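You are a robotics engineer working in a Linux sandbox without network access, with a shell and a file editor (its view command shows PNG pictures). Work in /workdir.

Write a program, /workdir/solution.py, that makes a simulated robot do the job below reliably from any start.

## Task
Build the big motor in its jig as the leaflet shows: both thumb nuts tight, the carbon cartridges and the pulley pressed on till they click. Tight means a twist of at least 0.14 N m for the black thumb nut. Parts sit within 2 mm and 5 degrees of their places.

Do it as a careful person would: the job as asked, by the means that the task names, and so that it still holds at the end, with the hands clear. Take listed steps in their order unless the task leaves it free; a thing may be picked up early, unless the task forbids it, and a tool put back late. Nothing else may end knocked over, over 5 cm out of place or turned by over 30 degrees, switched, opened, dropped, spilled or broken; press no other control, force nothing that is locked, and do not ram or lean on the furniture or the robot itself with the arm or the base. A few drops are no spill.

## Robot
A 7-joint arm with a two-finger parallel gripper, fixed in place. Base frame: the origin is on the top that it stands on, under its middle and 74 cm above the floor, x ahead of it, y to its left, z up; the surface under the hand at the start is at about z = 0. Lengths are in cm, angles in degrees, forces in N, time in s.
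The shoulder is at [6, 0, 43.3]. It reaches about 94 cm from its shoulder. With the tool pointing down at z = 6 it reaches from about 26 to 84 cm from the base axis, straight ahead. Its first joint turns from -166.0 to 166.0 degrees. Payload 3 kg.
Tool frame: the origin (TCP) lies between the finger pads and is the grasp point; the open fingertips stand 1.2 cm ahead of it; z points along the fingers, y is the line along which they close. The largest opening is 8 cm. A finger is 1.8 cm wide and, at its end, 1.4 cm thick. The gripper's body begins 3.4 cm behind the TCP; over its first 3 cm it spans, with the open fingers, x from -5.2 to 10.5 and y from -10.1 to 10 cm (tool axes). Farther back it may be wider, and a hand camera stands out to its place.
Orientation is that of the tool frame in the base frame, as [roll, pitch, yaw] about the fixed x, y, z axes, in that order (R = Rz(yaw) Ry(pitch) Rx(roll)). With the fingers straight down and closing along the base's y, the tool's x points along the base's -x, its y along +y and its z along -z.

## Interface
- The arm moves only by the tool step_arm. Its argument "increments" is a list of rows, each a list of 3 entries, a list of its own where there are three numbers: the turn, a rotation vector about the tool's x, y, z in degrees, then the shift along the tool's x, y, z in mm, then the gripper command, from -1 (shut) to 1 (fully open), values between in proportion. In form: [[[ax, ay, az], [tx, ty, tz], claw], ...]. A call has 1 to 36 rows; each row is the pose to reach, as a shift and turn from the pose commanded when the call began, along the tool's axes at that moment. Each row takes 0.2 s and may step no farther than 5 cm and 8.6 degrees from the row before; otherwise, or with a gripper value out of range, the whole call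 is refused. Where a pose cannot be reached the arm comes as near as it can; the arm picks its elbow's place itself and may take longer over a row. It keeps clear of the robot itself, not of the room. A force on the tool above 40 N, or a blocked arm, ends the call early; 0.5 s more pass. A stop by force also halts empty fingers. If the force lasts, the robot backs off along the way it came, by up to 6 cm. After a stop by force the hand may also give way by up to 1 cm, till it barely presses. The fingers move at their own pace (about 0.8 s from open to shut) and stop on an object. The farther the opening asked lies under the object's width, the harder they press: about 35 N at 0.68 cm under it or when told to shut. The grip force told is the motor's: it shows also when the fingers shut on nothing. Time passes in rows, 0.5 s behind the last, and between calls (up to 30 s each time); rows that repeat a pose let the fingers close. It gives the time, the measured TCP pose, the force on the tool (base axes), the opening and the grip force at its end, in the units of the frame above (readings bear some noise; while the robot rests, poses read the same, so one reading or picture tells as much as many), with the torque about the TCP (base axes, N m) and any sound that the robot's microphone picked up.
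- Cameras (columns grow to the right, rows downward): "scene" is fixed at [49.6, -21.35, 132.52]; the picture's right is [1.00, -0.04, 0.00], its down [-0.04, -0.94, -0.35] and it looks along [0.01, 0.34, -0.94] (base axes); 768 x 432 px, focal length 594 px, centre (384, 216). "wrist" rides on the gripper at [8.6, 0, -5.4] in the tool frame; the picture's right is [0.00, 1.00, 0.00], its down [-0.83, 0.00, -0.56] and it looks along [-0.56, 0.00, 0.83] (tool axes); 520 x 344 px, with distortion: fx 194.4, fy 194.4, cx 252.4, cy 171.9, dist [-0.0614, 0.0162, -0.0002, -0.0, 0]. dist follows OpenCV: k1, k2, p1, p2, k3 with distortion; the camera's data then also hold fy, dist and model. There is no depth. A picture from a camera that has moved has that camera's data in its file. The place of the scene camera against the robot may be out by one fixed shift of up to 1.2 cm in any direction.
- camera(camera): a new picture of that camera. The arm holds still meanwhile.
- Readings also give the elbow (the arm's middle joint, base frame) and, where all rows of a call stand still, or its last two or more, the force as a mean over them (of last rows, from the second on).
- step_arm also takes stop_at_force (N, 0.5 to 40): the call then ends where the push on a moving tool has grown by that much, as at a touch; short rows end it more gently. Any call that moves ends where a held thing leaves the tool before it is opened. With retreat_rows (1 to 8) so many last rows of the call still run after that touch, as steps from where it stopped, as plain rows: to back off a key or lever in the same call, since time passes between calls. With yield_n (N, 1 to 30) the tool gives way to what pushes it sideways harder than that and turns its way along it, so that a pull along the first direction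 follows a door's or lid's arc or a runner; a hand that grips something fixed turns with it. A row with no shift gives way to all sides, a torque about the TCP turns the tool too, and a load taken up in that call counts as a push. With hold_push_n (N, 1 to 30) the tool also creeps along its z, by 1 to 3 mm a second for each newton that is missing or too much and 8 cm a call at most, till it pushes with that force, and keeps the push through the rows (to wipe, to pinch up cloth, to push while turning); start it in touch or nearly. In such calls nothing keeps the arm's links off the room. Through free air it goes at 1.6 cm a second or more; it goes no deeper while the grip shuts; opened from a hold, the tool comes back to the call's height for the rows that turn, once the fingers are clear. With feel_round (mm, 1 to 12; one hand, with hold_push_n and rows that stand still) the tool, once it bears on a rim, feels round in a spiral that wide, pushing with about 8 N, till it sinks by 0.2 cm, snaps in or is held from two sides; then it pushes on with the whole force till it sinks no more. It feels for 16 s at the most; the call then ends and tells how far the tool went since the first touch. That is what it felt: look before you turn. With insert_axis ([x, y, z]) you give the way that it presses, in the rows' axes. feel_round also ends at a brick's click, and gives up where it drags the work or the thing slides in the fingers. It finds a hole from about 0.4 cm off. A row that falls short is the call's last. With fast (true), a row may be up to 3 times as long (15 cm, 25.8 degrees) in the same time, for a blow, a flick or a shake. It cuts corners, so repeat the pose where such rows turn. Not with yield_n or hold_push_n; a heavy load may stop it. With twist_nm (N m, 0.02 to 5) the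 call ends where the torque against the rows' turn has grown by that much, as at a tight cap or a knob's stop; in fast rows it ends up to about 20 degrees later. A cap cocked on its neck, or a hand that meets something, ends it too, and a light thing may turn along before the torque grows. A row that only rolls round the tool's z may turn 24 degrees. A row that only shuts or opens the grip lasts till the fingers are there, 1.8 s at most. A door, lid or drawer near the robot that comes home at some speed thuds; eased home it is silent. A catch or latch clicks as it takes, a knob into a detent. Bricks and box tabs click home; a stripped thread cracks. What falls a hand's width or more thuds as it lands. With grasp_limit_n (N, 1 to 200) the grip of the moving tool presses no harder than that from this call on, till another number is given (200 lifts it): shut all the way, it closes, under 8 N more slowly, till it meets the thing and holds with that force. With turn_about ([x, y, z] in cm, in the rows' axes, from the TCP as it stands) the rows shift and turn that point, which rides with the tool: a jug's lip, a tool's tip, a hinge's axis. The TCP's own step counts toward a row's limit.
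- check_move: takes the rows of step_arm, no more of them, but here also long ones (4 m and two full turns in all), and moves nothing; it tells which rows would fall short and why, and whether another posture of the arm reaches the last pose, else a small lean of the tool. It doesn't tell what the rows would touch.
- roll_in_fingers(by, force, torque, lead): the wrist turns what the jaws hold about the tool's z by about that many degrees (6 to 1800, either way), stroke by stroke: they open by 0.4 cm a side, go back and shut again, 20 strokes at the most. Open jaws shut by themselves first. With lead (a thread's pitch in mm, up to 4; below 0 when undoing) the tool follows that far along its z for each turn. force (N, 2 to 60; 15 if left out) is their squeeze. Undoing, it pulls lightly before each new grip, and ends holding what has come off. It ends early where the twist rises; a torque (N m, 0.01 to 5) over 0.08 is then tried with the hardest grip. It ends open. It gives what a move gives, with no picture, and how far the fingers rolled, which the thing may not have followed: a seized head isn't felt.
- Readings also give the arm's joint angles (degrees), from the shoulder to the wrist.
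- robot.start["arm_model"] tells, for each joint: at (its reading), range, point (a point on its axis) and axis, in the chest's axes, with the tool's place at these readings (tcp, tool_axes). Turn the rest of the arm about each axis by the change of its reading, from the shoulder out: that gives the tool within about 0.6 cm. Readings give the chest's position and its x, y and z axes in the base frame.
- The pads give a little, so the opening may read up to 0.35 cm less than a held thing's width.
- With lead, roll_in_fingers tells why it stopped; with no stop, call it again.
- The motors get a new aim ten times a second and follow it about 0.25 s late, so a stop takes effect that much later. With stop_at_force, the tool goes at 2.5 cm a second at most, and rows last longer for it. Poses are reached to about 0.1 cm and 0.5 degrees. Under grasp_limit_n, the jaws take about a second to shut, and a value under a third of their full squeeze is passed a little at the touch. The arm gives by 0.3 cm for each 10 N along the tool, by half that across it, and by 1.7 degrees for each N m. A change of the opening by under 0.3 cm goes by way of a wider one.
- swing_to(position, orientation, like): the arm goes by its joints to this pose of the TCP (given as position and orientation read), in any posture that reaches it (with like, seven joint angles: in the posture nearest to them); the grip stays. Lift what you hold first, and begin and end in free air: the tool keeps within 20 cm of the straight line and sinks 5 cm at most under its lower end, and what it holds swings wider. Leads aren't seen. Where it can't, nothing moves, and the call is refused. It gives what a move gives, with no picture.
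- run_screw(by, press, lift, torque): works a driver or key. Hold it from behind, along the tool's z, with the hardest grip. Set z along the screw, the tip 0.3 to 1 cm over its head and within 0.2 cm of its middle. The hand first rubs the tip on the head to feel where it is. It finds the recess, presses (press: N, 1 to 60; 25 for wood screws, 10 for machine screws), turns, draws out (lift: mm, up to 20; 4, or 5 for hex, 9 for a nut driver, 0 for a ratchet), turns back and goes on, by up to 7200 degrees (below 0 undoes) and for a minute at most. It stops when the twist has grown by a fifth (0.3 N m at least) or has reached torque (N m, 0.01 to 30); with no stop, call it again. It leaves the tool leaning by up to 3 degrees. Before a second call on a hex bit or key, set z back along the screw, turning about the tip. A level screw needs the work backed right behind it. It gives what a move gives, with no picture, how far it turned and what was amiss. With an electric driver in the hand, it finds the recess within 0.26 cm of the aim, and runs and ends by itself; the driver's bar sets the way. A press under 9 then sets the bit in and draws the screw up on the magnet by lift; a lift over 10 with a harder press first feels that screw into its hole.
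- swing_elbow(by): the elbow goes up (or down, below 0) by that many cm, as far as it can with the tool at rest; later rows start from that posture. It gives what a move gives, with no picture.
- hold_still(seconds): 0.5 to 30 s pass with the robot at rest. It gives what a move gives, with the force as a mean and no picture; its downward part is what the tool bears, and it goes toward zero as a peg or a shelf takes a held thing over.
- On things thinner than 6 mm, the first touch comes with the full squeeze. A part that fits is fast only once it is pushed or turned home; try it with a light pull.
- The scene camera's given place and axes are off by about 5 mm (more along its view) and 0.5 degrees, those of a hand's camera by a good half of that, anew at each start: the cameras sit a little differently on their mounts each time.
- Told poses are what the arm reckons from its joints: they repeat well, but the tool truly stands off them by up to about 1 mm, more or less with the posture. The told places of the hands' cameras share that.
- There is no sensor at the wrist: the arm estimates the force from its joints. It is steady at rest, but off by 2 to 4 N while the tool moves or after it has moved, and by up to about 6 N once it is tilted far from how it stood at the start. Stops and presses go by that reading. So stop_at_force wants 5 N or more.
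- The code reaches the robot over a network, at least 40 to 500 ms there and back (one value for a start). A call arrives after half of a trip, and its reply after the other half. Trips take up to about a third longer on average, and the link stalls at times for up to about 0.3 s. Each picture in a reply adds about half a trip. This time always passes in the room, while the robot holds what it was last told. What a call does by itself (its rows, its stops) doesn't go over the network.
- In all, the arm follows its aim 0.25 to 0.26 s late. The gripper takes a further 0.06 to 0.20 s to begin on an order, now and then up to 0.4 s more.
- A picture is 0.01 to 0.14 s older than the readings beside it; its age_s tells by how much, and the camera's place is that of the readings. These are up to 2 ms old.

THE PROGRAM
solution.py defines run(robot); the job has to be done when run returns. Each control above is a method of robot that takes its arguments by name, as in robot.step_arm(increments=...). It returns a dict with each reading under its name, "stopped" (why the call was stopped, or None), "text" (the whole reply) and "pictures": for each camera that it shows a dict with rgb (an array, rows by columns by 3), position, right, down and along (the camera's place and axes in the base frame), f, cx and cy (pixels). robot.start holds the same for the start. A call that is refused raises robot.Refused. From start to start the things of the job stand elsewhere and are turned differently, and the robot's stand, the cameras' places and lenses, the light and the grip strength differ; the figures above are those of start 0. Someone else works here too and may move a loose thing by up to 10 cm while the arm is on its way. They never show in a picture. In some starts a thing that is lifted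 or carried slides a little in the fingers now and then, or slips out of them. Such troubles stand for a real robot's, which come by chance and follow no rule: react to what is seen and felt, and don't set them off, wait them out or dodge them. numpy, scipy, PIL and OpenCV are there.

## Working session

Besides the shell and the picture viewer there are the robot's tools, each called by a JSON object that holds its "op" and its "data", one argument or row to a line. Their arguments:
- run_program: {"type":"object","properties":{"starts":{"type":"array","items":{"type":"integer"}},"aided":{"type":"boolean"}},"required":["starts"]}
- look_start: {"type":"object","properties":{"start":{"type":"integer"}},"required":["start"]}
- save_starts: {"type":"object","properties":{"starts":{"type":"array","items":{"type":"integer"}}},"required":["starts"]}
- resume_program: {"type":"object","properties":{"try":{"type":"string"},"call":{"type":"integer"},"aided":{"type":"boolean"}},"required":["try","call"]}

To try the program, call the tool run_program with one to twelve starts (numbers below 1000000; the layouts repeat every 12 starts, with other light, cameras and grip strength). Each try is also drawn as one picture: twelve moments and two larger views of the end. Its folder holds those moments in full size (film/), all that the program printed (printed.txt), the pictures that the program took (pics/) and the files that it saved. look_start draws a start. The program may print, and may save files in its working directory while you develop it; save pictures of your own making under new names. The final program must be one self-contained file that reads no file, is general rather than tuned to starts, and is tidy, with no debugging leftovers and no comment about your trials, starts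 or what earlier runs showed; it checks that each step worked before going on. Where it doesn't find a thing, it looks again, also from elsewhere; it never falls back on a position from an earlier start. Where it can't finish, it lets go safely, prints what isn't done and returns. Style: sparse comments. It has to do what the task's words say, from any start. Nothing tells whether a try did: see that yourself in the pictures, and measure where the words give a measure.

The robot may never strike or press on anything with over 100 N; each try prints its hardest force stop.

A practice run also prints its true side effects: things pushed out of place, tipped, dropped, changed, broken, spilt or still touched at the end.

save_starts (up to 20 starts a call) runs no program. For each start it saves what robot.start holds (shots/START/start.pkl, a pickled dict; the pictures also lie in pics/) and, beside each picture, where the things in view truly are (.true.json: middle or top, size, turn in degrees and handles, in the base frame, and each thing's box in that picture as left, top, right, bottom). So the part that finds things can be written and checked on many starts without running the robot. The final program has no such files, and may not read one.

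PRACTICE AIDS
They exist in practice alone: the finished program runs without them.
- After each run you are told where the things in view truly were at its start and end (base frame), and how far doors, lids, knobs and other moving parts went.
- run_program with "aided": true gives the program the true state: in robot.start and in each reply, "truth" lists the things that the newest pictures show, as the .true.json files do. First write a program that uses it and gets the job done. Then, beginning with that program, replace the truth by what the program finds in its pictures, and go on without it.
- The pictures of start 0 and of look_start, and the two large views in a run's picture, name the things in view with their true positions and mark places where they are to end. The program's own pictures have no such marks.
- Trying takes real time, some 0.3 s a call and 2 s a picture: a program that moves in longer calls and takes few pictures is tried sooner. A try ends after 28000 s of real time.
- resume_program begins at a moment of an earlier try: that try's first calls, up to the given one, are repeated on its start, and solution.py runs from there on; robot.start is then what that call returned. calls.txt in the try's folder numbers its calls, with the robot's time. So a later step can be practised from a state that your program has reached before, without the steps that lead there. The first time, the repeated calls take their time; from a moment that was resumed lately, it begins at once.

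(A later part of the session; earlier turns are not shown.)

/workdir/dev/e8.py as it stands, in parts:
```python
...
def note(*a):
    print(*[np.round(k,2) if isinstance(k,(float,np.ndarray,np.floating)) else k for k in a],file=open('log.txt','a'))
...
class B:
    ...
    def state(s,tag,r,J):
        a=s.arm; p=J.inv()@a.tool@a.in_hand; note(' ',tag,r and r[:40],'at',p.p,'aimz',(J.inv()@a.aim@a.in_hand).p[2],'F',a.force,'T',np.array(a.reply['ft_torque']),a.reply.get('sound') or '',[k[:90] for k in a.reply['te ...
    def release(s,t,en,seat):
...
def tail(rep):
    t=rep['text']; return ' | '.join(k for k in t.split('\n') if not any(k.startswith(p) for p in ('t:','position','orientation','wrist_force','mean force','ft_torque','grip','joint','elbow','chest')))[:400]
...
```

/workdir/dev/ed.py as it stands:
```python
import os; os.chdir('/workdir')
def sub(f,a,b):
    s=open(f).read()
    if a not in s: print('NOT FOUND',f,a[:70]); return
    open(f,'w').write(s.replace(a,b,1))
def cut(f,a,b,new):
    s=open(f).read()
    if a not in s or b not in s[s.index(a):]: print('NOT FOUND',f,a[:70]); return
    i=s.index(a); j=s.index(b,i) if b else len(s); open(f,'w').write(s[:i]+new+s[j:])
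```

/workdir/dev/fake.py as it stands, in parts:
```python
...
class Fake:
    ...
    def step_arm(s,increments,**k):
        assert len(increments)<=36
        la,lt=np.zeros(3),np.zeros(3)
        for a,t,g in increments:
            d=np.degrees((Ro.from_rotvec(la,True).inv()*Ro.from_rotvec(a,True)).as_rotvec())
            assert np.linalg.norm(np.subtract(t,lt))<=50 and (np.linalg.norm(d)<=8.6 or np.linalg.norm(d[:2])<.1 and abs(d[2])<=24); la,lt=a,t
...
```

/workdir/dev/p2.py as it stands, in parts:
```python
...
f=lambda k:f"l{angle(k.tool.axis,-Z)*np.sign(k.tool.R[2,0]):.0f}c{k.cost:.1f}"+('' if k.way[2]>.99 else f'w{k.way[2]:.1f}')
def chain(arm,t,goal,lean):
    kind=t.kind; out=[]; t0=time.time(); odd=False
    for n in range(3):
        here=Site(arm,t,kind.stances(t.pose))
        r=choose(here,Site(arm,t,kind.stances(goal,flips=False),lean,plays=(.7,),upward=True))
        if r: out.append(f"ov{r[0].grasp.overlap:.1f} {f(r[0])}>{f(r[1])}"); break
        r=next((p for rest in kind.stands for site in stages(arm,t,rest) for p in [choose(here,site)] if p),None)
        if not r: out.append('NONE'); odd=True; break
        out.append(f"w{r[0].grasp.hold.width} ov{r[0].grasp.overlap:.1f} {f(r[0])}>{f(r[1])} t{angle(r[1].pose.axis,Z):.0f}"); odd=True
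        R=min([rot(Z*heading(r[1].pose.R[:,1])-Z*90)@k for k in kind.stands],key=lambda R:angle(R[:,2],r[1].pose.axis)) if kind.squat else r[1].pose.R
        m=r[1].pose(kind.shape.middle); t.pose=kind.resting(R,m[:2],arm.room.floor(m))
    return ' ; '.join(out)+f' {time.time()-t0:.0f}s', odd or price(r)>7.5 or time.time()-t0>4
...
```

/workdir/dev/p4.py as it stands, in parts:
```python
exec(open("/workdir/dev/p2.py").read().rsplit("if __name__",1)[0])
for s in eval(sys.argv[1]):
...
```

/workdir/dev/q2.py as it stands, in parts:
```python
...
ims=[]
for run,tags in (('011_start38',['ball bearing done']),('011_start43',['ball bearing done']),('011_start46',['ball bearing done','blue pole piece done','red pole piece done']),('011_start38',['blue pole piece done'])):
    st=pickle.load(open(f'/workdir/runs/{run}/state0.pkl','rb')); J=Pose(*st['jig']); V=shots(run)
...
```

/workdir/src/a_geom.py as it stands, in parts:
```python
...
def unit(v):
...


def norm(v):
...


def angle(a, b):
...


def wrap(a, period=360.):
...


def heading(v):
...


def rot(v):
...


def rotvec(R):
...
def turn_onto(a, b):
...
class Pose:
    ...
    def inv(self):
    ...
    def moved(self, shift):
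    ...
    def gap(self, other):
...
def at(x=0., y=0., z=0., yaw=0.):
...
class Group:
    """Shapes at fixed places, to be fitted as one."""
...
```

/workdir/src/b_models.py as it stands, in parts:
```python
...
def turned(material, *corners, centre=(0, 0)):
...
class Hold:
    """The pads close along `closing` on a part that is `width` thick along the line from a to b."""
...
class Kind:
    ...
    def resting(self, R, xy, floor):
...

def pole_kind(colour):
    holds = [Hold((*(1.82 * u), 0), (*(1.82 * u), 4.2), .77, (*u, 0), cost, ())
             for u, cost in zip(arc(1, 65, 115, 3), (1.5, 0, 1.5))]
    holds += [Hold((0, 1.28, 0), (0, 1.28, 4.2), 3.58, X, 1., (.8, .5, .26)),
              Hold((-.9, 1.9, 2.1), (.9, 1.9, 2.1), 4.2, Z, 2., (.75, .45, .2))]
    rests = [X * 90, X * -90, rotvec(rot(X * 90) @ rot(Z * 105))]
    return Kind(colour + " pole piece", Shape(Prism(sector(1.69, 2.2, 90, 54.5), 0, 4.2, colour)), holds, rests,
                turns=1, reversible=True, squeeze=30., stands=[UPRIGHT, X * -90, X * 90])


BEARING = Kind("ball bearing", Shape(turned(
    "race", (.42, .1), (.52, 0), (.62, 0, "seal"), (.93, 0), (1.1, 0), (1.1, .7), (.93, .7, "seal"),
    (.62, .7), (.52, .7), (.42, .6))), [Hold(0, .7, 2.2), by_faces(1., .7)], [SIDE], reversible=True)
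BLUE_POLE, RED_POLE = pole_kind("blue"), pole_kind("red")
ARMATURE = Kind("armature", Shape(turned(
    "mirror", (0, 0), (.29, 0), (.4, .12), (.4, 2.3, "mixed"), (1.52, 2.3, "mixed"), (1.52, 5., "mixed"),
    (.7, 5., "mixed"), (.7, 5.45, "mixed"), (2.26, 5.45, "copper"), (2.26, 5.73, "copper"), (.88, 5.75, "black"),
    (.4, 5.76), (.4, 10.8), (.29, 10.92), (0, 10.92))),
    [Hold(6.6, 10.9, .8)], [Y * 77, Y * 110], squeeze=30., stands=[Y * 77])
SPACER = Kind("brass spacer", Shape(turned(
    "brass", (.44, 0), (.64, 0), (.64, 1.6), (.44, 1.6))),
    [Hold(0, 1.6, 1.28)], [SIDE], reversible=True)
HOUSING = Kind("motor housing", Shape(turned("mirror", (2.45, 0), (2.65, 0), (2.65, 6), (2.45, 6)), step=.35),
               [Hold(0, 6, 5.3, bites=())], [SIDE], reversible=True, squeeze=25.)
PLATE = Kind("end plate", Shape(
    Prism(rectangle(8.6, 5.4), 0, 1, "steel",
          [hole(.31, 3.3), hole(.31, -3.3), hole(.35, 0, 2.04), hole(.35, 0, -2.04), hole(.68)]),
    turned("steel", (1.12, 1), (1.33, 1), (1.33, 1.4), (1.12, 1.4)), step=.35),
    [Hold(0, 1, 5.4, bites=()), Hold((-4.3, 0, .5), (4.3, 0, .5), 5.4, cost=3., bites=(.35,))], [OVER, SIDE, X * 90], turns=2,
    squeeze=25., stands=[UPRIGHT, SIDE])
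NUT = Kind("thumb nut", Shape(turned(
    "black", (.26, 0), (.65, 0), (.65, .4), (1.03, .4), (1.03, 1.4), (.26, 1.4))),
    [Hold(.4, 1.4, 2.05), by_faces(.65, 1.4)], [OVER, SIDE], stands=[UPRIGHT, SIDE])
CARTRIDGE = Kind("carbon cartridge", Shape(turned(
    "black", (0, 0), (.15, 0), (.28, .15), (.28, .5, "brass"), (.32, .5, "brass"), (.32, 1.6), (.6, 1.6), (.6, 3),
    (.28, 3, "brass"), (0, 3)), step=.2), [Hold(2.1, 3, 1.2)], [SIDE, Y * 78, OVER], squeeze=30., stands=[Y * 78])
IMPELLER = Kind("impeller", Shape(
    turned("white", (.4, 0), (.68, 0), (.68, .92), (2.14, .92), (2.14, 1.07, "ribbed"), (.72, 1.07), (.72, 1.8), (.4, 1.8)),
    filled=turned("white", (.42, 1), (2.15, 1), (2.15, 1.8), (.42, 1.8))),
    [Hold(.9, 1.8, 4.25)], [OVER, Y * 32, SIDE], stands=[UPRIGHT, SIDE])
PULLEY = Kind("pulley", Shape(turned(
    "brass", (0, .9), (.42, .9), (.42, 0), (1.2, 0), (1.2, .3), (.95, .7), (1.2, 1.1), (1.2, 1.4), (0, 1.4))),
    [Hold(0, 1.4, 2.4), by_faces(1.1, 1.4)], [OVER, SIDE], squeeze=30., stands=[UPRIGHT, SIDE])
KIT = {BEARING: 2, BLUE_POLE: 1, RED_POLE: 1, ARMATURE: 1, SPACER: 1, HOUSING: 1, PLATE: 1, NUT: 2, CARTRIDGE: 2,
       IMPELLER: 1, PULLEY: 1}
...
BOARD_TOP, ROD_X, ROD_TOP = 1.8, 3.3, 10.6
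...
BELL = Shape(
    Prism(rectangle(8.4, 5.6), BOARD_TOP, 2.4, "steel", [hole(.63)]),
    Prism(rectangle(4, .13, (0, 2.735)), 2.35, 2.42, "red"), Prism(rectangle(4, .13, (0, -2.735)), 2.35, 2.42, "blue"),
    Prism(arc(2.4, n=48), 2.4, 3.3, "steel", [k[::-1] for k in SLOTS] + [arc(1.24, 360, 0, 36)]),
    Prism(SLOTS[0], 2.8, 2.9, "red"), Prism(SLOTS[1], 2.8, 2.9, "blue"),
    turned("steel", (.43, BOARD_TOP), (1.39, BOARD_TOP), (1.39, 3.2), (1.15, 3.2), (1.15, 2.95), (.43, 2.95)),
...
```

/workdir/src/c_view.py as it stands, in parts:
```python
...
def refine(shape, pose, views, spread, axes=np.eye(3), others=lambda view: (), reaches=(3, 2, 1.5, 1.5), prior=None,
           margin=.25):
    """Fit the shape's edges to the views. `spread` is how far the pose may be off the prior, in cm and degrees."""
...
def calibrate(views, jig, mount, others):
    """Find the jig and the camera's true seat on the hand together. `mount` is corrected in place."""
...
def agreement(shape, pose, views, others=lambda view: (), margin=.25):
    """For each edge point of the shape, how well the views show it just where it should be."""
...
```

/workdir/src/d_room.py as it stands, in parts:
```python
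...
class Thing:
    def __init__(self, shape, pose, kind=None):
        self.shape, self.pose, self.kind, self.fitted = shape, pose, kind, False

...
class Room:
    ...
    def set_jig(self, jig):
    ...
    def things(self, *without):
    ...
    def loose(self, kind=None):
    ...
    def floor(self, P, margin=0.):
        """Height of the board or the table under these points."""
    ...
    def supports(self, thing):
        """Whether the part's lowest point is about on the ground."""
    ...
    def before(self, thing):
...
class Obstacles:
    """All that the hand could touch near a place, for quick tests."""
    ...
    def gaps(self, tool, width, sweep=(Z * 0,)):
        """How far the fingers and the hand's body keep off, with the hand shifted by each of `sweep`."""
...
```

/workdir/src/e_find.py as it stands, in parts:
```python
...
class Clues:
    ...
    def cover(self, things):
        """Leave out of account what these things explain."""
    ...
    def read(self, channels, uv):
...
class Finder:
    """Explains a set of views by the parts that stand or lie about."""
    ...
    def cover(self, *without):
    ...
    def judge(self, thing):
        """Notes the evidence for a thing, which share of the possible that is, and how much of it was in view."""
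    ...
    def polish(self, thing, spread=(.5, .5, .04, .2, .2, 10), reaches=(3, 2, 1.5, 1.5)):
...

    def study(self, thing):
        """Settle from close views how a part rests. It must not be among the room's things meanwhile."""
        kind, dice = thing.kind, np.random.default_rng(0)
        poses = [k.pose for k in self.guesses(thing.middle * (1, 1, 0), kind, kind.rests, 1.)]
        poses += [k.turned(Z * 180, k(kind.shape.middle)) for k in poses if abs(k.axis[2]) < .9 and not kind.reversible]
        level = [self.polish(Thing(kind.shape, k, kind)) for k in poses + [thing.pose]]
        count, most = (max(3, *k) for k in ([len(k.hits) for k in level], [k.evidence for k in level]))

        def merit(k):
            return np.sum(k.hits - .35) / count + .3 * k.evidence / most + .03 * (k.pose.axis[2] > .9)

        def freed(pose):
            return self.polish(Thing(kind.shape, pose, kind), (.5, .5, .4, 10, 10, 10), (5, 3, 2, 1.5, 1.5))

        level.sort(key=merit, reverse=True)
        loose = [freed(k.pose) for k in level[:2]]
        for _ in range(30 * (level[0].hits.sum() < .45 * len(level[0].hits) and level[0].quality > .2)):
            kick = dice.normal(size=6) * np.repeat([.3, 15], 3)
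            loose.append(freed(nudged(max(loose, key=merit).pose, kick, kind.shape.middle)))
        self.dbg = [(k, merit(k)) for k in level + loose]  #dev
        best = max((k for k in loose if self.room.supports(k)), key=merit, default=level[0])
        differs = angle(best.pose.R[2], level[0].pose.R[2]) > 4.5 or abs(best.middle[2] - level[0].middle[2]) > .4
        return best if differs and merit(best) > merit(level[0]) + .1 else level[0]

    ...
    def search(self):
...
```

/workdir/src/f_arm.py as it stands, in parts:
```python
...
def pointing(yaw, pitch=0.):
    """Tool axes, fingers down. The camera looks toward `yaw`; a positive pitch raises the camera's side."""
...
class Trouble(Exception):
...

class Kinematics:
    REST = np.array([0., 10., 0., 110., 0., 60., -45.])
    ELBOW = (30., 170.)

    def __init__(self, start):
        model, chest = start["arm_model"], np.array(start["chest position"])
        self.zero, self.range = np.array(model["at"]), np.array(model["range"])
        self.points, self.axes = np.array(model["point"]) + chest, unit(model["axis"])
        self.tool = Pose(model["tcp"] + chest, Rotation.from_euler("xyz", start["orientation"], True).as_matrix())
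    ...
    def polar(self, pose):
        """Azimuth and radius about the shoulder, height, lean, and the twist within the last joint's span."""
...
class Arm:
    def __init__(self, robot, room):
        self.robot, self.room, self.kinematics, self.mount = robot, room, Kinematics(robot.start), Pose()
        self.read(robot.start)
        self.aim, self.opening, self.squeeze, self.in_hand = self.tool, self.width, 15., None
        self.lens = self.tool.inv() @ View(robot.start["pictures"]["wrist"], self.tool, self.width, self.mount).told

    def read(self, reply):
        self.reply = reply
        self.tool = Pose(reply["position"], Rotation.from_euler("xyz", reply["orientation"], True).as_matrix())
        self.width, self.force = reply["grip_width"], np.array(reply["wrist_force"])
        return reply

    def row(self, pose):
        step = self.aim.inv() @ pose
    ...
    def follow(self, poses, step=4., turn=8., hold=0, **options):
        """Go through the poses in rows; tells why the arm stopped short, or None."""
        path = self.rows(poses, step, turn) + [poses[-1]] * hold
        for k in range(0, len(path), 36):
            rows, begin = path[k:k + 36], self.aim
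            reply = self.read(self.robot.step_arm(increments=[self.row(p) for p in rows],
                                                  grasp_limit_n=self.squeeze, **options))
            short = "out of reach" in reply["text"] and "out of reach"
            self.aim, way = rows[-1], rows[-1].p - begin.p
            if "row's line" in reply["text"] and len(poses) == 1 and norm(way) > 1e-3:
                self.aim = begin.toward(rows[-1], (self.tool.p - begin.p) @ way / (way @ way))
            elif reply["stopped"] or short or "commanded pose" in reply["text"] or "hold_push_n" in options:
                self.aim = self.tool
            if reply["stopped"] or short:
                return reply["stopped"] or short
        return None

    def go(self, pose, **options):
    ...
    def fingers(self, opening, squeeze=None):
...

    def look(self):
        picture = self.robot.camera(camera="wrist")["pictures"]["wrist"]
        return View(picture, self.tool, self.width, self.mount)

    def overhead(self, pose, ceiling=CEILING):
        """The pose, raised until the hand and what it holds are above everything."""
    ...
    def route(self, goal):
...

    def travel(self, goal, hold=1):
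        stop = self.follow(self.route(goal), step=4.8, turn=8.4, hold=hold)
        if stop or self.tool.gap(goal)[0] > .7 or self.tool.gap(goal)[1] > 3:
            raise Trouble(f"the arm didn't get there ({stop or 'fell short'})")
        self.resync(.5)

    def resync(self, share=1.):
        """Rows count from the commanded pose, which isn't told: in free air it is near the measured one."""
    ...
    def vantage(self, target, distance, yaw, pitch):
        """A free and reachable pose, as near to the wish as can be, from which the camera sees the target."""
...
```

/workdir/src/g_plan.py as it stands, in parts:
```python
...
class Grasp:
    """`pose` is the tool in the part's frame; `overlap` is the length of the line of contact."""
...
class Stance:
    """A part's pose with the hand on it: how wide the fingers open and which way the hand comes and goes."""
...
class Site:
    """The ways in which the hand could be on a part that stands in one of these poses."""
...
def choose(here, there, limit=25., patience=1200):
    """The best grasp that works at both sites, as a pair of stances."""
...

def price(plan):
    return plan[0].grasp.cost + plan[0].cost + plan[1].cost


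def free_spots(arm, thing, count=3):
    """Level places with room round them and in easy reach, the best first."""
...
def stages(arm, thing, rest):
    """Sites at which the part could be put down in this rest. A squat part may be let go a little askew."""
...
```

```bash
cd /workdir; cat > src/h_build.py <<'E'


# ---------------------------------------------------------------- keeping track of the parts

class Lookout:
    def __init__(self, arm):
        self.arm, self.room, self.leads = arm, arm.room, []

    def see(self, point, distance, yaw, pitch):
        """A list with the view of this point, empty if there is no way to get one."""
        goal = self.arm.vantage(point, distance, yaw, pitch)
        if goal is None:
            return []
        self.arm.opening = 8.
        self.arm.travel(goal, exact=False)
        return [self.arm.look()]

    def find_jig(self):
        arm, room, views = self.arm, self.room, []
        for azimuths in ((-15, 25), (5, -50), (60, 95), (-85, -20)):
            for azimuth in azimuths:
                R = pointing(azimuth, 30)
                eye = arm.kinematics.shoulder * (1, 1, 0) + rot(Z * azimuth) @ (45, 0, 60)
                arm.travel(Pose(eye - R @ arm.lens.p, R), exact=False)
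                views.append(arm.look())
            found = find_jig(views)
            if found:
                room.set_jig(found[0])
                room.wood, azimuth = found[1], arm.kinematics.polar(room.jig)[0]
                close = [view for yaw, pitch, distance in ((150, 25, 19), (100, 0, 17), (50, 30, 20), (0, 5, 17),
                                                           (-50, 25, 17), (-90, 0, 17))
                         for view in self.see(room.jig(Z * 4), distance, azimuth + yaw, pitch)]
                jig, share = calibrate(close, room.jig, arm.mount, room.before(room.fixed[0]))
                note('jig', jig.p, jig.yaw, share, arm.mount.p)  #dev
                if share > .5:
                    room.set_jig(jig)
                    return close
                arm.mount.p, arm.mount.R = np.zeros(3), np.eye(3)
        raise Trouble("the jig wasn't found")

    def survey(self, turn=0, views=()):
        jig, views = self.room.jig, list(views)
        for x, y in ((-27, -7), (-9, -7), (9, -7), (28, -7), (28, 12), (9, 12), (-9, 12), (-27, 12)):
            views += self.see(jig((x, y, BOARD_TOP)), 24, jig.yaw + 90 + turn, 20)
        self.notice(views)

    def forget(self, thing, place):
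        self.room.parts.remove(thing)
        self.leads.append(place)

    def notice(self, views):
        """Forget the loose parts that these views show to be gone, and search them for any that are missing."""
        finder = Finder(self.room, views)
        for thing in self.room.loose():
            if finder.nearest(thing.middle):
                finder.cover(thing)
                if finder.judge(thing).seen > .7 and thing.quality < .12:
                    note(' gone', thing.kind.name, thing.middle, thing.quality, thing.seen)  #dev
                    self.forget(thing, thing.middle)
        if any(map(self.room.lacks, KIT)):
            finder.cover()
            for thing in finder.search():
                note(' found', thing.kind.name, thing.middle, angle(thing.pose.axis, Z), thing.quality)  #dev
                self.leads = [k for k in self.leads if norm((k - thing.middle)[:2]) > 11]

    def follow_leads(self):
        """Look round the places where parts were last seen."""
        while self.leads and any(map(self.room.lacks, KIT)):
            spot = self.leads.pop() * (1, 1, 0) + Z * BOARD_TOP
            azimuth = self.arm.kinematics.polar(Pose(spot))[0]
            self.notice([view for yaw in (70, 0) for view in self.see(spot, 24, azimuth + yaw, 15)])
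        self.leads = []

    def find(self, kind):
        self.follow_leads()
        for turn in (-60, 50, -150):
            if not self.room.loose(kind):
                self.survey(turn)
        if not self.room.loose(kind):
            raise Lost(f"no {kind.name} was found")
        return min(self.room.loose(kind), key=lambda k: norm(k.middle - self.room.jig.p) + 100 * k.misses)

    def examine(self, thing, views):
        """Correct a part's pose from close views, the last of which has to show it; tells whether it does."""
        self.notice(views[-1:])
        if thing not in self.room.parts:
            return False
        finder, others = Finder(self.room, views), self.room.before(thing)
        finder.cover(thing)
        self.room.parts.remove(thing)
        raised = thing.pose(thing.shape.hull)[:, 2].min() > self.room.floor(thing.middle, 2) + .5
        best = finder.study(thing, raised)
        pose = refine(thing.shape, best.pose, views[-1:], [.07, .07, .02, .1, .1, 1], others=others, reaches=(2, 1.5, 1.5))
        hits = agreement(thing.shape, pose, views[-1:], others)
        note(' exam', pose.p - thing.pose.p, 'tilt', angle(pose.axis, Z), 'q', best.quality, 'h', best.hits.mean(), hits.mean(), len(hits), 'last', pose.p - best.pose.p)  #dev
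        if best.quality < .12 or hits.sum() < .25 * len(hits):
            self.leads.append(thing.middle)
            return False
        thing.pose = pose
        self.room.parts.append(thing)
        return True

    def anchor(self, view, *without):
        """The jig as this view shows it."""
        room = self.room
        members = [(k.shape, room.jig.inv() @ k.pose) for k in room.parts if k.fitted and k not in without]
        others = [room.fixed[1], *without] + ([self.arm.load()] if room.held else [])
        return refine(Group([(BELL, Pose())] + members, Z * 6), room.jig, [view], [.08, .08, .04, .05, .05, .3],
                      others=lambda _: others, reaches=(2.5, 2, 1.5))

    def check_grip(self, view):
        """Find how the held part sits in the fingers, allowing for its having slid or swung."""
        tool, load = self.arm.tool, self.arm.load()
        others, closing = self.room.before(load), tool.R[:, 1]
        down = unit(closing * closing[2] - Z)

        def fit(pose, spread, reaches):
            pose = refine(load.shape, pose, [view], spread, tool.R, others, reaches, margin=.12)
            hits = agreement(load.shape, pose, [view], others, .12)
            return hits.sum() / (len(hits) + 10), pose

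        share, pose = fit(load.pose, [.1, .04, .06, .6, 2, 1], (4, 3, 2, 1.5, 1.5))
        slid = max((fit(load.pose.moved(slide * down).turned(swing * closing, tool(Z * .5)),
                        [.1, .04, .2, .6, 5, 1], (3, 2, 1.5, 1.5))
                    for slide in (0, .3, .6) for swing in (0, 10, -10, 22, -22)), key=lambda k: k[0])
        note(' inhand', *[x for s, p in ((share, pose), slid) for x in (s, (p(load.shape.middle) - load.middle) @ tool.R, rotvec(p.R @ load.pose.R.T) @ tool.R)], 'w', self.arm.width)  #dev
        if slid[0] > share + .1:
            pose = slid[1]
        self.arm.in_hand = tool.inv() @ pose
        fitted(self.room.held.kind, pose)  #dev


# ---------------------------------------------------------------- fitting one part

class Step:
    """`place` is the part's pose in the jig; it begins to engage at height `entry`. It is let go `short` of its place
    by a hand that leans by `lean` at most or, where that can't be done, by any hand `early` short of it."""
    slack = .2

    def __init__(self, name, kind, place, entry, lean, short=0., early=None):
        self.name, self.kind, self.place, self.entry = name, kind, place, entry - place.p[2]
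        self.lean, self.short, self.early = lean, short, short if early is None else early

    def site(self, arm, thing, strict):
        goal = (arm.room.jig @ self.place).moved(Z * (self.short if strict else self.early))
        return Site(arm, thing, self.kind.stances(goal, flips=False), self.lean if strict else 66, plays=(.7,), upward=True)

    def do(self, builder):
        arm, (thing, site, stance) = builder.arm, builder.fetch(self)
        seating = Seating(builder, self, site, stance)
        for _ in range(4):
            seating.align()
            if self.lower(seating):
                break
        else:
            raise Trouble(f"the {self.kind.name} doesn't go in")
        self.push(seating)
        arm.let_go(seating.stance.opening)
        thing.pose, thing.fitted = arm.room.jig @ self.place, True
        self.finish(seating, thing)
        arm.withdraw()
        builder.verify(self, thing)

    def lower(self, seating):
        return seating.insert(self.slack)

    def push(self, seating):
        pass

    def finish(self, seating, thing):
        pass


class PoleStep(Step):
    def lower(self, seating):
        """Land on the outer rim of the slot and slide inward until the piece drops in."""
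        arm, out = seating.arm, seating.goal.R[:, 1]
        arm.settle(seating.tool(.65).moved(.22 * out))
        arm.feel(seating.tool(.05).moved(.22 * out), 6, .1)
        landed = seating.height()
        for shift in (.1, 0, -.08, -.16, -.24):
            arm.go(seating.tool(max(landed - .18, -.1)).moved(shift * out), step=.06, hold=1)
            note('  slide', shift, landed, seating.height())  #dev
            if seating.height() < max(landed - .1, .08):
                break
        arm.resync()
        arm.feel(arm.aim.moved(-Z * (seating.height() + .25)), 10, .1)
        return seating.is_down(.12)


class BearingStep(Step):
    slack = .4

    def finish(self, seating, thing):
        seating.press(thing, 1.05, 15)


class ClickStep(Step):
    slack = .65

    def push(self, seating):
        for force in (15, 25) if seating.short < .1 else ():
            if not seating.clicked():
                seating.arm.resync()
                seating.arm.feel(seating.tool(-.8), force, .1)
                note('  push', force, seating.height(), seating.arm.force)  #dev

    def finish(self, seating, thing):
        for force in (25, 34):
            if not seating.clicked():
                seating.press(thing, 0., force)


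class NutStep(Step):
    pass


class Seating:
    """Brings the held part into its place."""

    def __init__(self, builder, step, site, stance):
        self.arm, self.lookout, self.room, self.step, self.site = builder.arm, builder.lookout, builder.room, step, site
        self.stance, self.jig, self.clicks, self.entered = stance, self.room.jig, self.arm.clicks, False
        self.short, self.offset = stance.pose.p[2] - (self.jig @ step.place).p[2], np.zeros(3)

    @property
    def goal(self):
        return (self.jig @ self.room.jig.inv() @ self.stance.pose).moved(self.offset - Z * self.short)

    def tool(self, height):
        return self.goal.moved(Z * height) @ self.arm.in_hand.inv()

    def height(self):
        return self.arm.load().pose.p[2] - self.goal.p[2]

    def clicked(self):
        return self.arm.clicks > self.clicks

    def sight(self):
        """Find the held part and the motor in one picture, so that the camera's errors cancel."""
        view = self.arm.look()
        self.lookout.check_grip(view)
        self.jig = self.lookout.anchor(view)
        note(' anchor', (self.jig.p - self.room.jig.p) @ self.arm.tool.R, wrap(self.jig.yaw - self.room.jig.yaw))  #dev
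        anchored(self.jig, self.arm)  #dev
        return view

    def follow_shaft(self, view):
        """Until the upper bearing is in, the shaft can lean a little."""
        for shaft in [k for k in self.room.parts if k.fitted and k.kind is ARMATURE]:
            pose, tip = self.jig @ self.room.jig.inv() @ shaft.pose, Z * shaft.shape.height
            others = self.room.before(shaft)(view) + [self.arm.load()]
            seen = refine(shaft.shape, pose, [view], [.04, .04, .03, .5, .5, .1], others=lambda _: others)
            self.offset = (seen(tip) - pose(tip)) * (1, 1, 0)
            note(' shaft', self.offset)  #dev

    def adapt(self):
        """Choose the hand's pose anew if the part has shifted in it."""
        grasp = Grasp(self.arm.in_hand.inv(), self.stance.grasp.hold, self.stance.grasp.overlap)
        shift, turn = grasp.pose.gap(self.stance.grasp.pose)
        if shift > .35 or turn > 5:
            self.site.lean = 70
            self.stance = self.site.stance(grasp)
            if not self.stance:
                raise Trouble(f"the {self.step.kind.name} has slid in the fingers")
            return True
        return False

    def align(self):
        arm, entry = self.arm, self.step.entry
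        top = max(k.pose(k.shape.hull)[:, 2].max() for k in self.room.things() if k.fitted or k.shape is BELL)
        clear = max(top + .9 - self.goal.p[2], entry + .8)
        if not self.entered:
            arm.travel(self.tool(clear))
            view = self.sight()
            if self.adapt():
                arm.travel(self.tool(clear))
                view = self.sight()
        if self.entered or clear > entry + 1.5:
            arm.resync()
            arm.go(self.tool(self.height() + .3), step=.5) if self.entered else arm.settle(self.tool(clear))
            arm.reach(self.tool(entry + .8))
            view = self.sight()
        if self.step.kind in (SPACER, BEARING):
            self.follow_shaft(view)
        self.entered = True
        arm.settle(self.tool(entry + .5))
        arm.settle(self.tool(entry + .2))

    def is_down(self, slack):
        self.sight()
        note('  down?', self.height() - self.short, slack)  #dev
        return self.height() < self.short + slack

    def insert(self, slack):
        """Lower the part; where it catches, rub it round in small circles until it goes on."""
        arm, bottom = self.arm, self.short or -.3
        arm.feel(self.tool(bottom), 7, .2)
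        for _ in range(4):
            caught = self.height()
            note('  stop', caught - self.short, arm.force)  #dev
            if caught < self.short + slack:
                break
            for radius, begin in itertools.product((.07, .14, .21), (0, 120, 240)):
                centre = self.tool(caught - .2)
                arm.follow([centre.moved(rot(Z * (begin + k)) @ X * radius) for k in (0, 40, 80, 120)])
                if self.height() < caught - .13:
                    break
            else:
                break
            note('  rubbed', radius, begin)  #dev
            arm.resync()
            arm.feel(arm.aim.moved(Z * (bottom - self.height())), 7, .2)
        return self.is_down(slack)

    def press(self, thing, opening, force):
        """Press on the part's top with the fingertips."""
        arm, top = self.arm, self.goal(Z * thing.shape.height) - self.offset
        goal = upright_hand(arm, top + Z * 1.2, opening, thing)
        arm.shift(Z * max(0., top[2] + 2.3 - arm.tool.p[2]), step=.5)
        if arm.aim.gap(goal)[1] > 4:
            arm.withdraw()
            arm.fingers(opening + 1)
            arm.travel(goal.moved(Z * 3))
        arm.go(goal.moved(Z * 1.1), step=.5)
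        arm.fingers(opening)
        arm.settle(goal.moved(Z * .9))
        arm.feel(goal.moved(-Z * (.2 + force / 30)), force, .1)
        note('  press', arm.tool.p - goal.p, arm.force)  #dev
        arm.shift(Z * .9, step=.5)
        arm.resync()
        arm.fingers(opening + 1)


class Tightening:
    """Runs a thumb nut down its rod in strokes and draws it tight."""
    PITCH, RUN, SWING, STROKE = .08, .5, 50., 102.

    def __init__(self, name, x):
        self.name, self.x = name, x

    def do(self, builder):
        arm, jig = builder.arm, builder.room.jig
        nut = min((k for k in builder.room.parts if k.fitted and k.kind is NUT),
                  key=lambda k: norm(k.pose.p - jig((self.x, 0, 10))))
        yaw = min((jig.yaw, jig.yaw + 180), key=lambda k: abs(arm.kinematics.polar(Pose(jig.p, pointing(k)))[5] - 45))

        def hand(turn, lift=0.):
            rise = max(0., nut.pose.p[2] - builder.room.jig.p[2] - NUT_SEAT)
            return Pose(jig((self.x, 0, NUT_SEAT + 1.8 + rise + lift)), pointing(yaw - turn))

        arm.opening = 3.
        arm.travel(hand(0, 3.5))
        jig = builder.lookout.anchor(arm.look())
        arm.go(hand(-self.SWING, 3.5))
        arm.settle(hand(-self.SWING, 1.2))
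        arm.reach(hand(-self.SWING))
        arm.settle(hand(-self.SWING))
        for _ in range(18):
            self.spin(arm, yaw)
            nut.pose = nut.pose.moved(-Z * 3 * self.STROKE / 360 * self.PITCH)
            arm.resync(.5)
            arm.go(hand(-self.SWING))
            if nut.pose.p[2] < builder.room.jig.p[2] + NUT_SEAT - .03 and self.draw_tight(arm, hand):
                break
        else:
            raise Trouble("the thumb nut doesn't come tight")
        nut.pose = builder.room.jig @ at(self.x, 0, NUT_SEAT)
        arm.withdraw()

    def spin(self, arm, yaw):
        """Three light strokes; a nut that is down just slips in the fingers."""
        turns, rows = np.linspace(-self.SWING, self.STROKE - self.SWING, 6), []
        for opening, way in ((1.7, turns), (2.7, turns[::-1])) * 3:
            arm.opening = opening
            rows += [arm.row(Pose(arm.aim.p, pointing(yaw - k))) for k in way]
        reply = arm.read(arm.robot.step_arm(increments=rows, grasp_limit_n=200))
        if reply["stopped"]:
            arm.resync()
            raise Trouble("the fingers met something at the thumb nut")

    def draw_tight(self, arm, hand):
        """One firm stroke; tells whether the nut stood a twist well over what is asked."""
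        def twists(turns):
            for turn in turns:
                arm.go(Pose(arm.aim.p, hand(turn).R), hold=1)
                yield arm.reply["ft_torque"][2]

        arm.settle(hand(-self.SWING))
        idle = np.mean(list(twists((-44, -38, -32))))
        arm.fingers(0, 30.)
        felt, gripped = [], arm.width > 1.5
        for twist in twists(range(-25, 51, 7)):
            felt.append(twist - idle)
            if sum(felt[-2:]) > 2 * .24:
                break
        note('  tight', idle, np.array(felt), arm.width)  #dev
        arm.fingers(2.7)
        arm.resync(.5)
        tight = gripped and sum(felt[-2:]) > 2 * .24
        if not tight:
            arm.go(hand(-self.SWING))
        return tight


SHAFT_TOP, NUT_SEAT = 12.97, 9.4
STEPS = [BearingStep("lower bearing", BEARING, at(z=2.9), 3.3, 20, .2),
         PoleStep("blue pole piece", BLUE_POLE, at(z=2.8, yaw=180), 3.3, 15),
         PoleStep("red pole piece", RED_POLE, at(z=2.8), 3.3, 15),
         Step("armature", ARMATURE, at(z=2.05), 5., 50),
         Step("spacer", SPACER, at(z=7.8), SHAFT_TOP, 30, early=4.),
         Step("housing", HOUSING, at(z=2.4), 7.8, 25, .7),
         Step("end plate", PLATE, at(z=8.4), ROD_TOP, 25),
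         BearingStep("upper bearing", BEARING, at(z=9.4), SHAFT_TOP, 20, .2),
         NutStep("first thumb nut", NUT, at(-ROD_X, 0, NUT_SEAT + Tightening.RUN), ROD_TOP, 30),
         NutStep("second thumb nut", NUT, at(ROD_X, 0, NUT_SEAT + Tightening.RUN), ROD_TOP, 30),
         Tightening("first thumb nut tight", -ROD_X),
         Tightening("second thumb nut tight", ROD_X),
         ClickStep("first carbon cartridge", CARTRIDGE, at(0, 2.04, 7.8), 9.4, 30, early=.6),
         ClickStep("second carbon cartridge", CARTRIDGE, at(0, -2.04, 7.8), 9.4, 30, early=.6),
         Step("impeller", IMPELLER, at(z=10.1), SHAFT_TOP, 30, early=1.8),
         ClickStep("pulley", PULLEY, at(z=11.9), SHAFT_TOP, 30, early=.4)]


# ---------------------------------------------------------------- the whole job

class Builder:
    def __init__(self, robot):
        self.room = Room()
        self.arm = Arm(robot, self.room)
        self.lookout = Lookout(self.arm)

    def options(self, thing, step):
        """Where the part could be taken next, the most welcome first, and whether that is its place in the motor."""
        arm, upright = self.arm, [k for k in thing.kind.stands if k[2, 2] > .9]
        yield step.site(arm, thing, True), True
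        for rest in upright if thing.moves < 4 else []:
            yield from ((k, False) for k in stages(arm, thing, rest))
        yield step.site(arm, thing, False), True
        for rest in thing.kind.stands[len(upright):]:
            yield from ((k, False) for k in stages(arm, thing, rest))

    def plan(self, thing, step):
        here = Site(self.arm, thing, thing.kind.stances(thing.pose))
        for site, final in self.options(thing, step):
            stances = choose(here, site)
            if stances:
                note(' plan', final, 'w', stances[0].grasp.hold.width, 'ov', stances[0].grasp.overlap, *[x for k in stances for x in ('lean', angle(k.tool.axis, -Z) * np.sign(k.tool.R[2, 0]), k.cost)], stances[1].pose.p)  #dev
                return *stances, site, final
        raise Trouble(f"the {thing.kind.name} can't be gripped where it is")

    def hover(self, thing, stance):
        """Where the hand waits before it goes in."""
        rise = max(2.5, thing.pose(thing.shape.hull)[:, 2].max() - stance.tool.p[2] + 2)
        return stance.tool.moved(stance.way * min(rise / stance.way[2], max(rise, 6.5)))

    def approach(self, thing, step):
        """Look at the part from the side and from where the hand waits; gives the plan, or None if it is gone."""
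        arm, lookout = self.arm, self.lookout
        azimuth = arm.kinematics.polar(thing.pose)[0]
        views = lookout.see(thing.middle, 16, azimuth + (105, -15, 60)[thing.misses % 3], 15)
        if views and not lookout.examine(thing, views):
            return None
        for _ in range(3):
            begin, end, site, final = self.plan(thing, step)
            arm.opening = min(8., begin.opening + 1.5 * (begin.way[2] > .9))
            arm.travel(self.hover(thing, begin))
            views = views[:1] + [arm.look()]
            if not lookout.examine(thing, views):
                return None
            planned, begin.pose = begin.pose, thing.kind.nearest(thing.pose, begin.pose)
            if planned.gap(begin.pose)[0] < .35 and planned.gap(begin.pose)[1] < 6:
                return begin, end, site, final
        return None

    def pick(self, thing, stance):
        arm, width = self.arm, stance.grasp.hold.width
        thing.pose, arm.opening = stance.pose, stance.opening
        hover = self.hover(thing, stance)
        arm.go(hover, hold=2)
        try:
            arm.reach(stance.tool)
            if abs(arm.tool.p - stance.tool.p).max() > .1:
                arm.settle(stance.tool)
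            arm.fingers(0, thing.kind.squeeze)
            note(' grip', arm.tool.p - stance.tool.p, arm.width, width, arm.force)  #dev
            if not width - .45 < arm.width < width + .3:
                raise Trouble(f"the fingers missed the {thing.kind.name}")
        except Trouble:
            arm.fingers(stance.opening)
            arm.go(hover, step=1.)
            raise
        arm.take(thing)
        arm.carry(arm.aim.moved(hover.p - stance.tool.p), step=1.5)

    def put_down(self, stance, site):
        arm, thing = self.arm, self.room.held
        above = stance.way * min(3 / stance.way[2], 6.5)
        arm.travel(stance.pose.moved(above) @ arm.in_hand.inv())
        self.lookout.check_grip(arm.look())
        grasp = Grasp(arm.in_hand.inv(), stance.grasp.hold, stance.grasp.overlap)
        if grasp.pose.gap(stance.grasp.pose)[1] > 5:
            stance = site.stance(grasp) or Stance(stance.tool @ arm.in_hand, grasp, stance.opening, stance.way, 0)
            above = stance.way * min(3 / stance.way[2], 6.5)
            arm.travel(stance.pose.moved(above) @ arm.in_hand.inv())
        goal = stance.pose @ arm.in_hand.inv()
        arm.go(goal.moved(.25 * above), step=1.)
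        arm.feel(goal.moved(-Z * .5), 5, .1)
        note(' put', arm.tool.p - goal.p, arm.force)  #dev
        arm.resync()
        thing.pose, thing.moves = arm.load().pose, thing.moves + 1
        arm.let_go(stance.opening)
        arm.shift(self.hover(thing, stance).p - stance.tool.p, step=1.)

    def fetch(self, step):
        """Take the part in a grip that suits its place, putting it down on the way where that is needed."""
        thing = None
        for _ in range(10):
            if thing not in self.room.parts:
                thing = self.lookout.find(step.kind)
            try:
                plan = self.approach(thing, step)
                if plan:
                    begin, end, site, final = plan
                    self.pick(thing, begin)
                    if final:
                        return thing, site, end
                    self.put_down(end, site)
            except Trouble:
                thing.misses += 1
                raise
        raise Trouble(f"the {step.kind.name} couldn't be picked up")

    def verify(self, step, thing):
        view = self.arm.look()
        place, others = self.lookout.anchor(view, thing) @ step.place, self.room.before(thing)
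        poses = [refine(thing.shape, place.moved(Z * k), [view], [.05, .05, .3, 1, 1, 2], others=others) for k in (0, .4, .8)]
        shares = [agreement(thing.shape, k, [view], others).mean() for k in poses]
        note(' verify', *[x for p, s in zip(poses, shares) for x in (p.p - place.p, s)])  #dev
        fitted(thing.kind, poses[np.argmax(shares)]); truth_of(self.arm, thing)  #dev

    def recover(self):
        """Get the hand empty and clear after something went wrong."""
        arm, thing = self.arm, self.room.held
        arm.resync()
        arm.go(arm.aim, hold=3)
        if thing and arm.width < arm.held_width / 2:
            self.room.held = None
            self.lookout.forget(thing, arm.tool.p)
        arm.withdraw()
        if self.room.held:
            grasp = Grasp(arm.in_hand.inv(), Hold(0, 1, arm.width + .1), 1.)
            for site in (site for rest in thing.kind.stands for site in stages(arm, thing, rest)):
                stance = site.stance(grasp)
                if stance:
                    return self.put_down(stance, site)
            spot = free_spots(arm, thing)[0]
            pose = thing.kind.resting(arm.load().pose.R, spot[:2], self.room.floor(spot))
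            self.put_down(Stance(pose, grasp, min(8., arm.width + 1.2), Z, 0), Site(arm, thing, [pose]))

    def make_safe(self):
        for _ in range(3):
            try:
                return self.recover()
            except Trouble as trouble:
                print(f"While clearing the hand: {trouble}.")

    def attempt(self, step):
        for _ in range(6):
            try:
                mark(self, step)  #dev
                step.do(self)
                return True
            except Trouble as trouble:
                print(f"{step.name}: {trouble}.")
                note('TROUBLE', trouble, self.arm.reply['t'], tail(self.arm.reply))  #dev
                self.make_safe()
                if isinstance(trouble, Lost):
                    break
        return False


def run(robot):
    builder, to_do = Builder(robot), list(STEPS)
    try:
        builder.lookout.survey(views=builder.lookout.find_jig())
        while to_do and builder.attempt(to_do[0]):
            to_do.pop(0)
    except (Trouble, robot.Refused) as trouble:
        print(f"Stopped: {trouble}.")
        builder.make_safe()
    print("Not done: " + ", ".join(k.name for k in to_do) if to_do else "The motor is built.")
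E
PYTHONPATH=dev python3 - <<'E'
from ed import *
f='src/f_arm.py'
sub(f,'''class Kinematics:''','''class Lost(Trouble):
    pass


class Kinematics:''')
sub(f,'''        self.read(robot.start)
        self.aim, self.opening, self.squeeze, self.in_hand = self.tool, self.width, 15., None
''','''        self.clicks, self.in_hand, self.held_width = 0, None, 0.
        self.read(robot.start)
        self.aim, self.opening, self.squeeze = self.tool, self.width, 15.
''')
sub(f,'''        return reply

''','''        self.clicks += any(k in str(reply.get("heard")) for k in ("snap", "click"))
        return reply

''')
sub(f,'''            if reply["stopped"] or short:
                return''','''            if self.room.held and not self.opening and (self.width < self.held_width / 2 or "left the" in str(reply["stopped"])):
                raise Trouble(f"the {self.room.held.kind.name} slipped out of the fingers")
            if reply["stopped"] or short:
                return''')
sub(f,'''    def look(self):''','''    def feel(self, pose, force, step):
        """Go toward the pose until the push has grown by this force."""
        return self.go(pose, step=step, stop_at_force=force)

    def reach(self, pose):
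        """Go to a pose near things, stopping at a touch."""
        for _ in range(2):
            self.go(pose, step=.5, stop_at_force=8, hold=1)
            if norm(self.tool.p - pose.p) < .3:
                return
            self.resync()
        raise Trouble("the hand met something on its way")

    def settle(self, pose):
        for _ in range(3):
            self.go(pose, step=.5, hold=1)
            error = self.tool.p - pose.p
            if norm(error * (1, 1, .35)) < .04:
                return
            self.aim = self.aim.moved(.8 * error)

    def carry(self, pose, **options):
        stop = self.go(pose, **options)
        if stop:
            raise Trouble(f"the arm was stopped ({stop})")

    def take(self, thing):
        self.room.held, self.in_hand, self.held_width = thing, self.tool.inv() @ thing.pose, self.width

    def load(self):
        return Thing(self.room.held.shape, self.tool @ self.in_hand)

    def let_go(self, opening):
        self.room.held = None
        self.fingers(opening)
        self.go(self.aim)

    def withdraw(self):
        """Rise clear of everything, and open the fingers if they are empty."""
        high = self.overhead(self.aim)
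        self.shift(Z * min(2.5, high.p[2] - self.aim.p[2]), step=1.)
        self.follow(self.shaft(self.aim, high) + [high])
        if not self.room.held:
            self.opening = 8.
        self.go(self.aim, hold=1)

    def look(self):''')
sub(f,'''    def travel(self, goal, hold=1):
        stop = self.follow(self.route(goal), step=4.8, turn=8.4, hold=hold)
        if stop or self.tool.gap(goal)[0] > .7 or self.tool.gap(goal)[1] > 3:
            raise Trouble(f"the arm didn't get there ({stop or 'fell short'})")
        self.resync(.5)
''','''    def travel(self, goal, exact=True):
        for _ in range(2):
            stop = self.follow(self.route(goal), step=4.8, turn=8.4, hold=1)
            shift, turn = self.tool.gap(goal)
            if stop and stop != "out of reach":
                break
            if shift < .7 and turn < 3:
                return self.resync(.5)
            self.resync()
            if not exact and shift < 8:
                return self.go(self.aim, hold=1)
        raise Trouble(f"the arm didn't get there ({stop or 'it fell short'})")
''')
sub('src/d_room.py','self.kind, self.fitted = shape, pose, kind, False','self.kind = shape, pose, kind\n        self.fitted, self.moves, self.misses = False, 0, 0')
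sub('src/b_models.py','''

def pole_kind''','''
    def nearest(self, pose, wish):
        """Of the poses in which the part fills the same space, the one most like the wish."""
        poses = self.stances(pose, 360)
        if not self.turns:
            poses = [Pose(k.p, turn_onto(wish.axis, k.axis) @ wish.R) for k in poses]
        return min(poses, key=lambda k: k.gap(wish)[1])


def pole_kind''')
sub('src/e_find.py','''    def study(self, thing):
        """Settle from close views how a part rests. It must not be among the room's things meanwhile."""''','''    def study(self, thing, raised=False):
        """Settle from close views how a part rests: on the ground or, if `raised`, perhaps on something else."""''')
sub('src/e_find.py','''        level = [self.polish(Thing(kind.shape, k, kind)) for k in poses + [thing.pose]]''','''        level = [self.polish(Thing(kind.shape, k, kind)) for k in poses + [thing.pose] * (raised or not poses)]''')
sub('src/e_find.py','for k in loose if self.room.supports(k))','for k in loose if raised or self.room.supports(k))')
sub('src/g_plan.py','''def price(plan):
    return plan[0].grasp.cost + plan[0].cost + plan[1].cost
''','''def upright_hand(arm, point, width, thing):
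    """The hand pointing down at this point with room round it, turned as little from its present yaw as can be."""
    obstacles, yaw = Obstacles(arm.room, point, without=[thing]), heading(arm.aim.R[:, 1]) - 90

    def cost(turn):
        tool = Pose(point, pointing(yaw + turn))
        tips, body = obstacles.gaps(tool, width, np.vstack([Z * 0, Site.SWEEP * Z]))
        twist = arm.kinematics.polar(tool)[5]
        return abs(turn) / 90 + 20 * max(0., .2 - tips) + 10 * max(0., .4 - body) + .2 * max(0., abs(twist - 45) - 145)

    return Pose(point, pointing(yaw + min(range(-180, 180, 5), key=cost)))
''')
open('dev/p2.py','a').write('')
sub('dev/p2.py','def chain(','price=lambda plan:plan[0].grasp.cost+plan[0].cost+plan[1].cost\ndef chain(')
E
grep -h -i "left\|leav" runs/01[0-5]*/log.txt runs/01[0-5]*/printed.txt runs/01[0-5]*/calls.txt 2>/dev/null | cut -c1-250 | head -5; head -c 600 runs/015_start38/calls.txt
```

```text
1 0.1 s check_move
2 6.3 s step_arm
3 6.6 s camera
4 6.7 s check_move
5 10.0 s step_arm
6 10.1 s camera
7 10.2 s check_move
8 13.7 s step_arm
9 13.9 s camera
10 14.1 s check_move
11 17.5 s step_arm
12 17.6 s camera
13 17.8 s check_move
14 20.6 s step_arm
15 20.7 s camera
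16 20.8 s check_move
17 23.9 s step_arm
18 24.0 s camera
19 30.7 s check_move
20 37.4 s step_arm
21 37.5 s camera
22 42.0 s step_arm
23 42.2 s camera
24 43.5 s step_arm
25 45.2 s step_arm
26 47.2 s step_arm
27 48.2 s step_arm
28 49.4 s step_arm
29 50.8 s step_arm
30 50.9 s camera
31 53.1 s step_arm
32 53.2 s camera
33 54.6 s s
```

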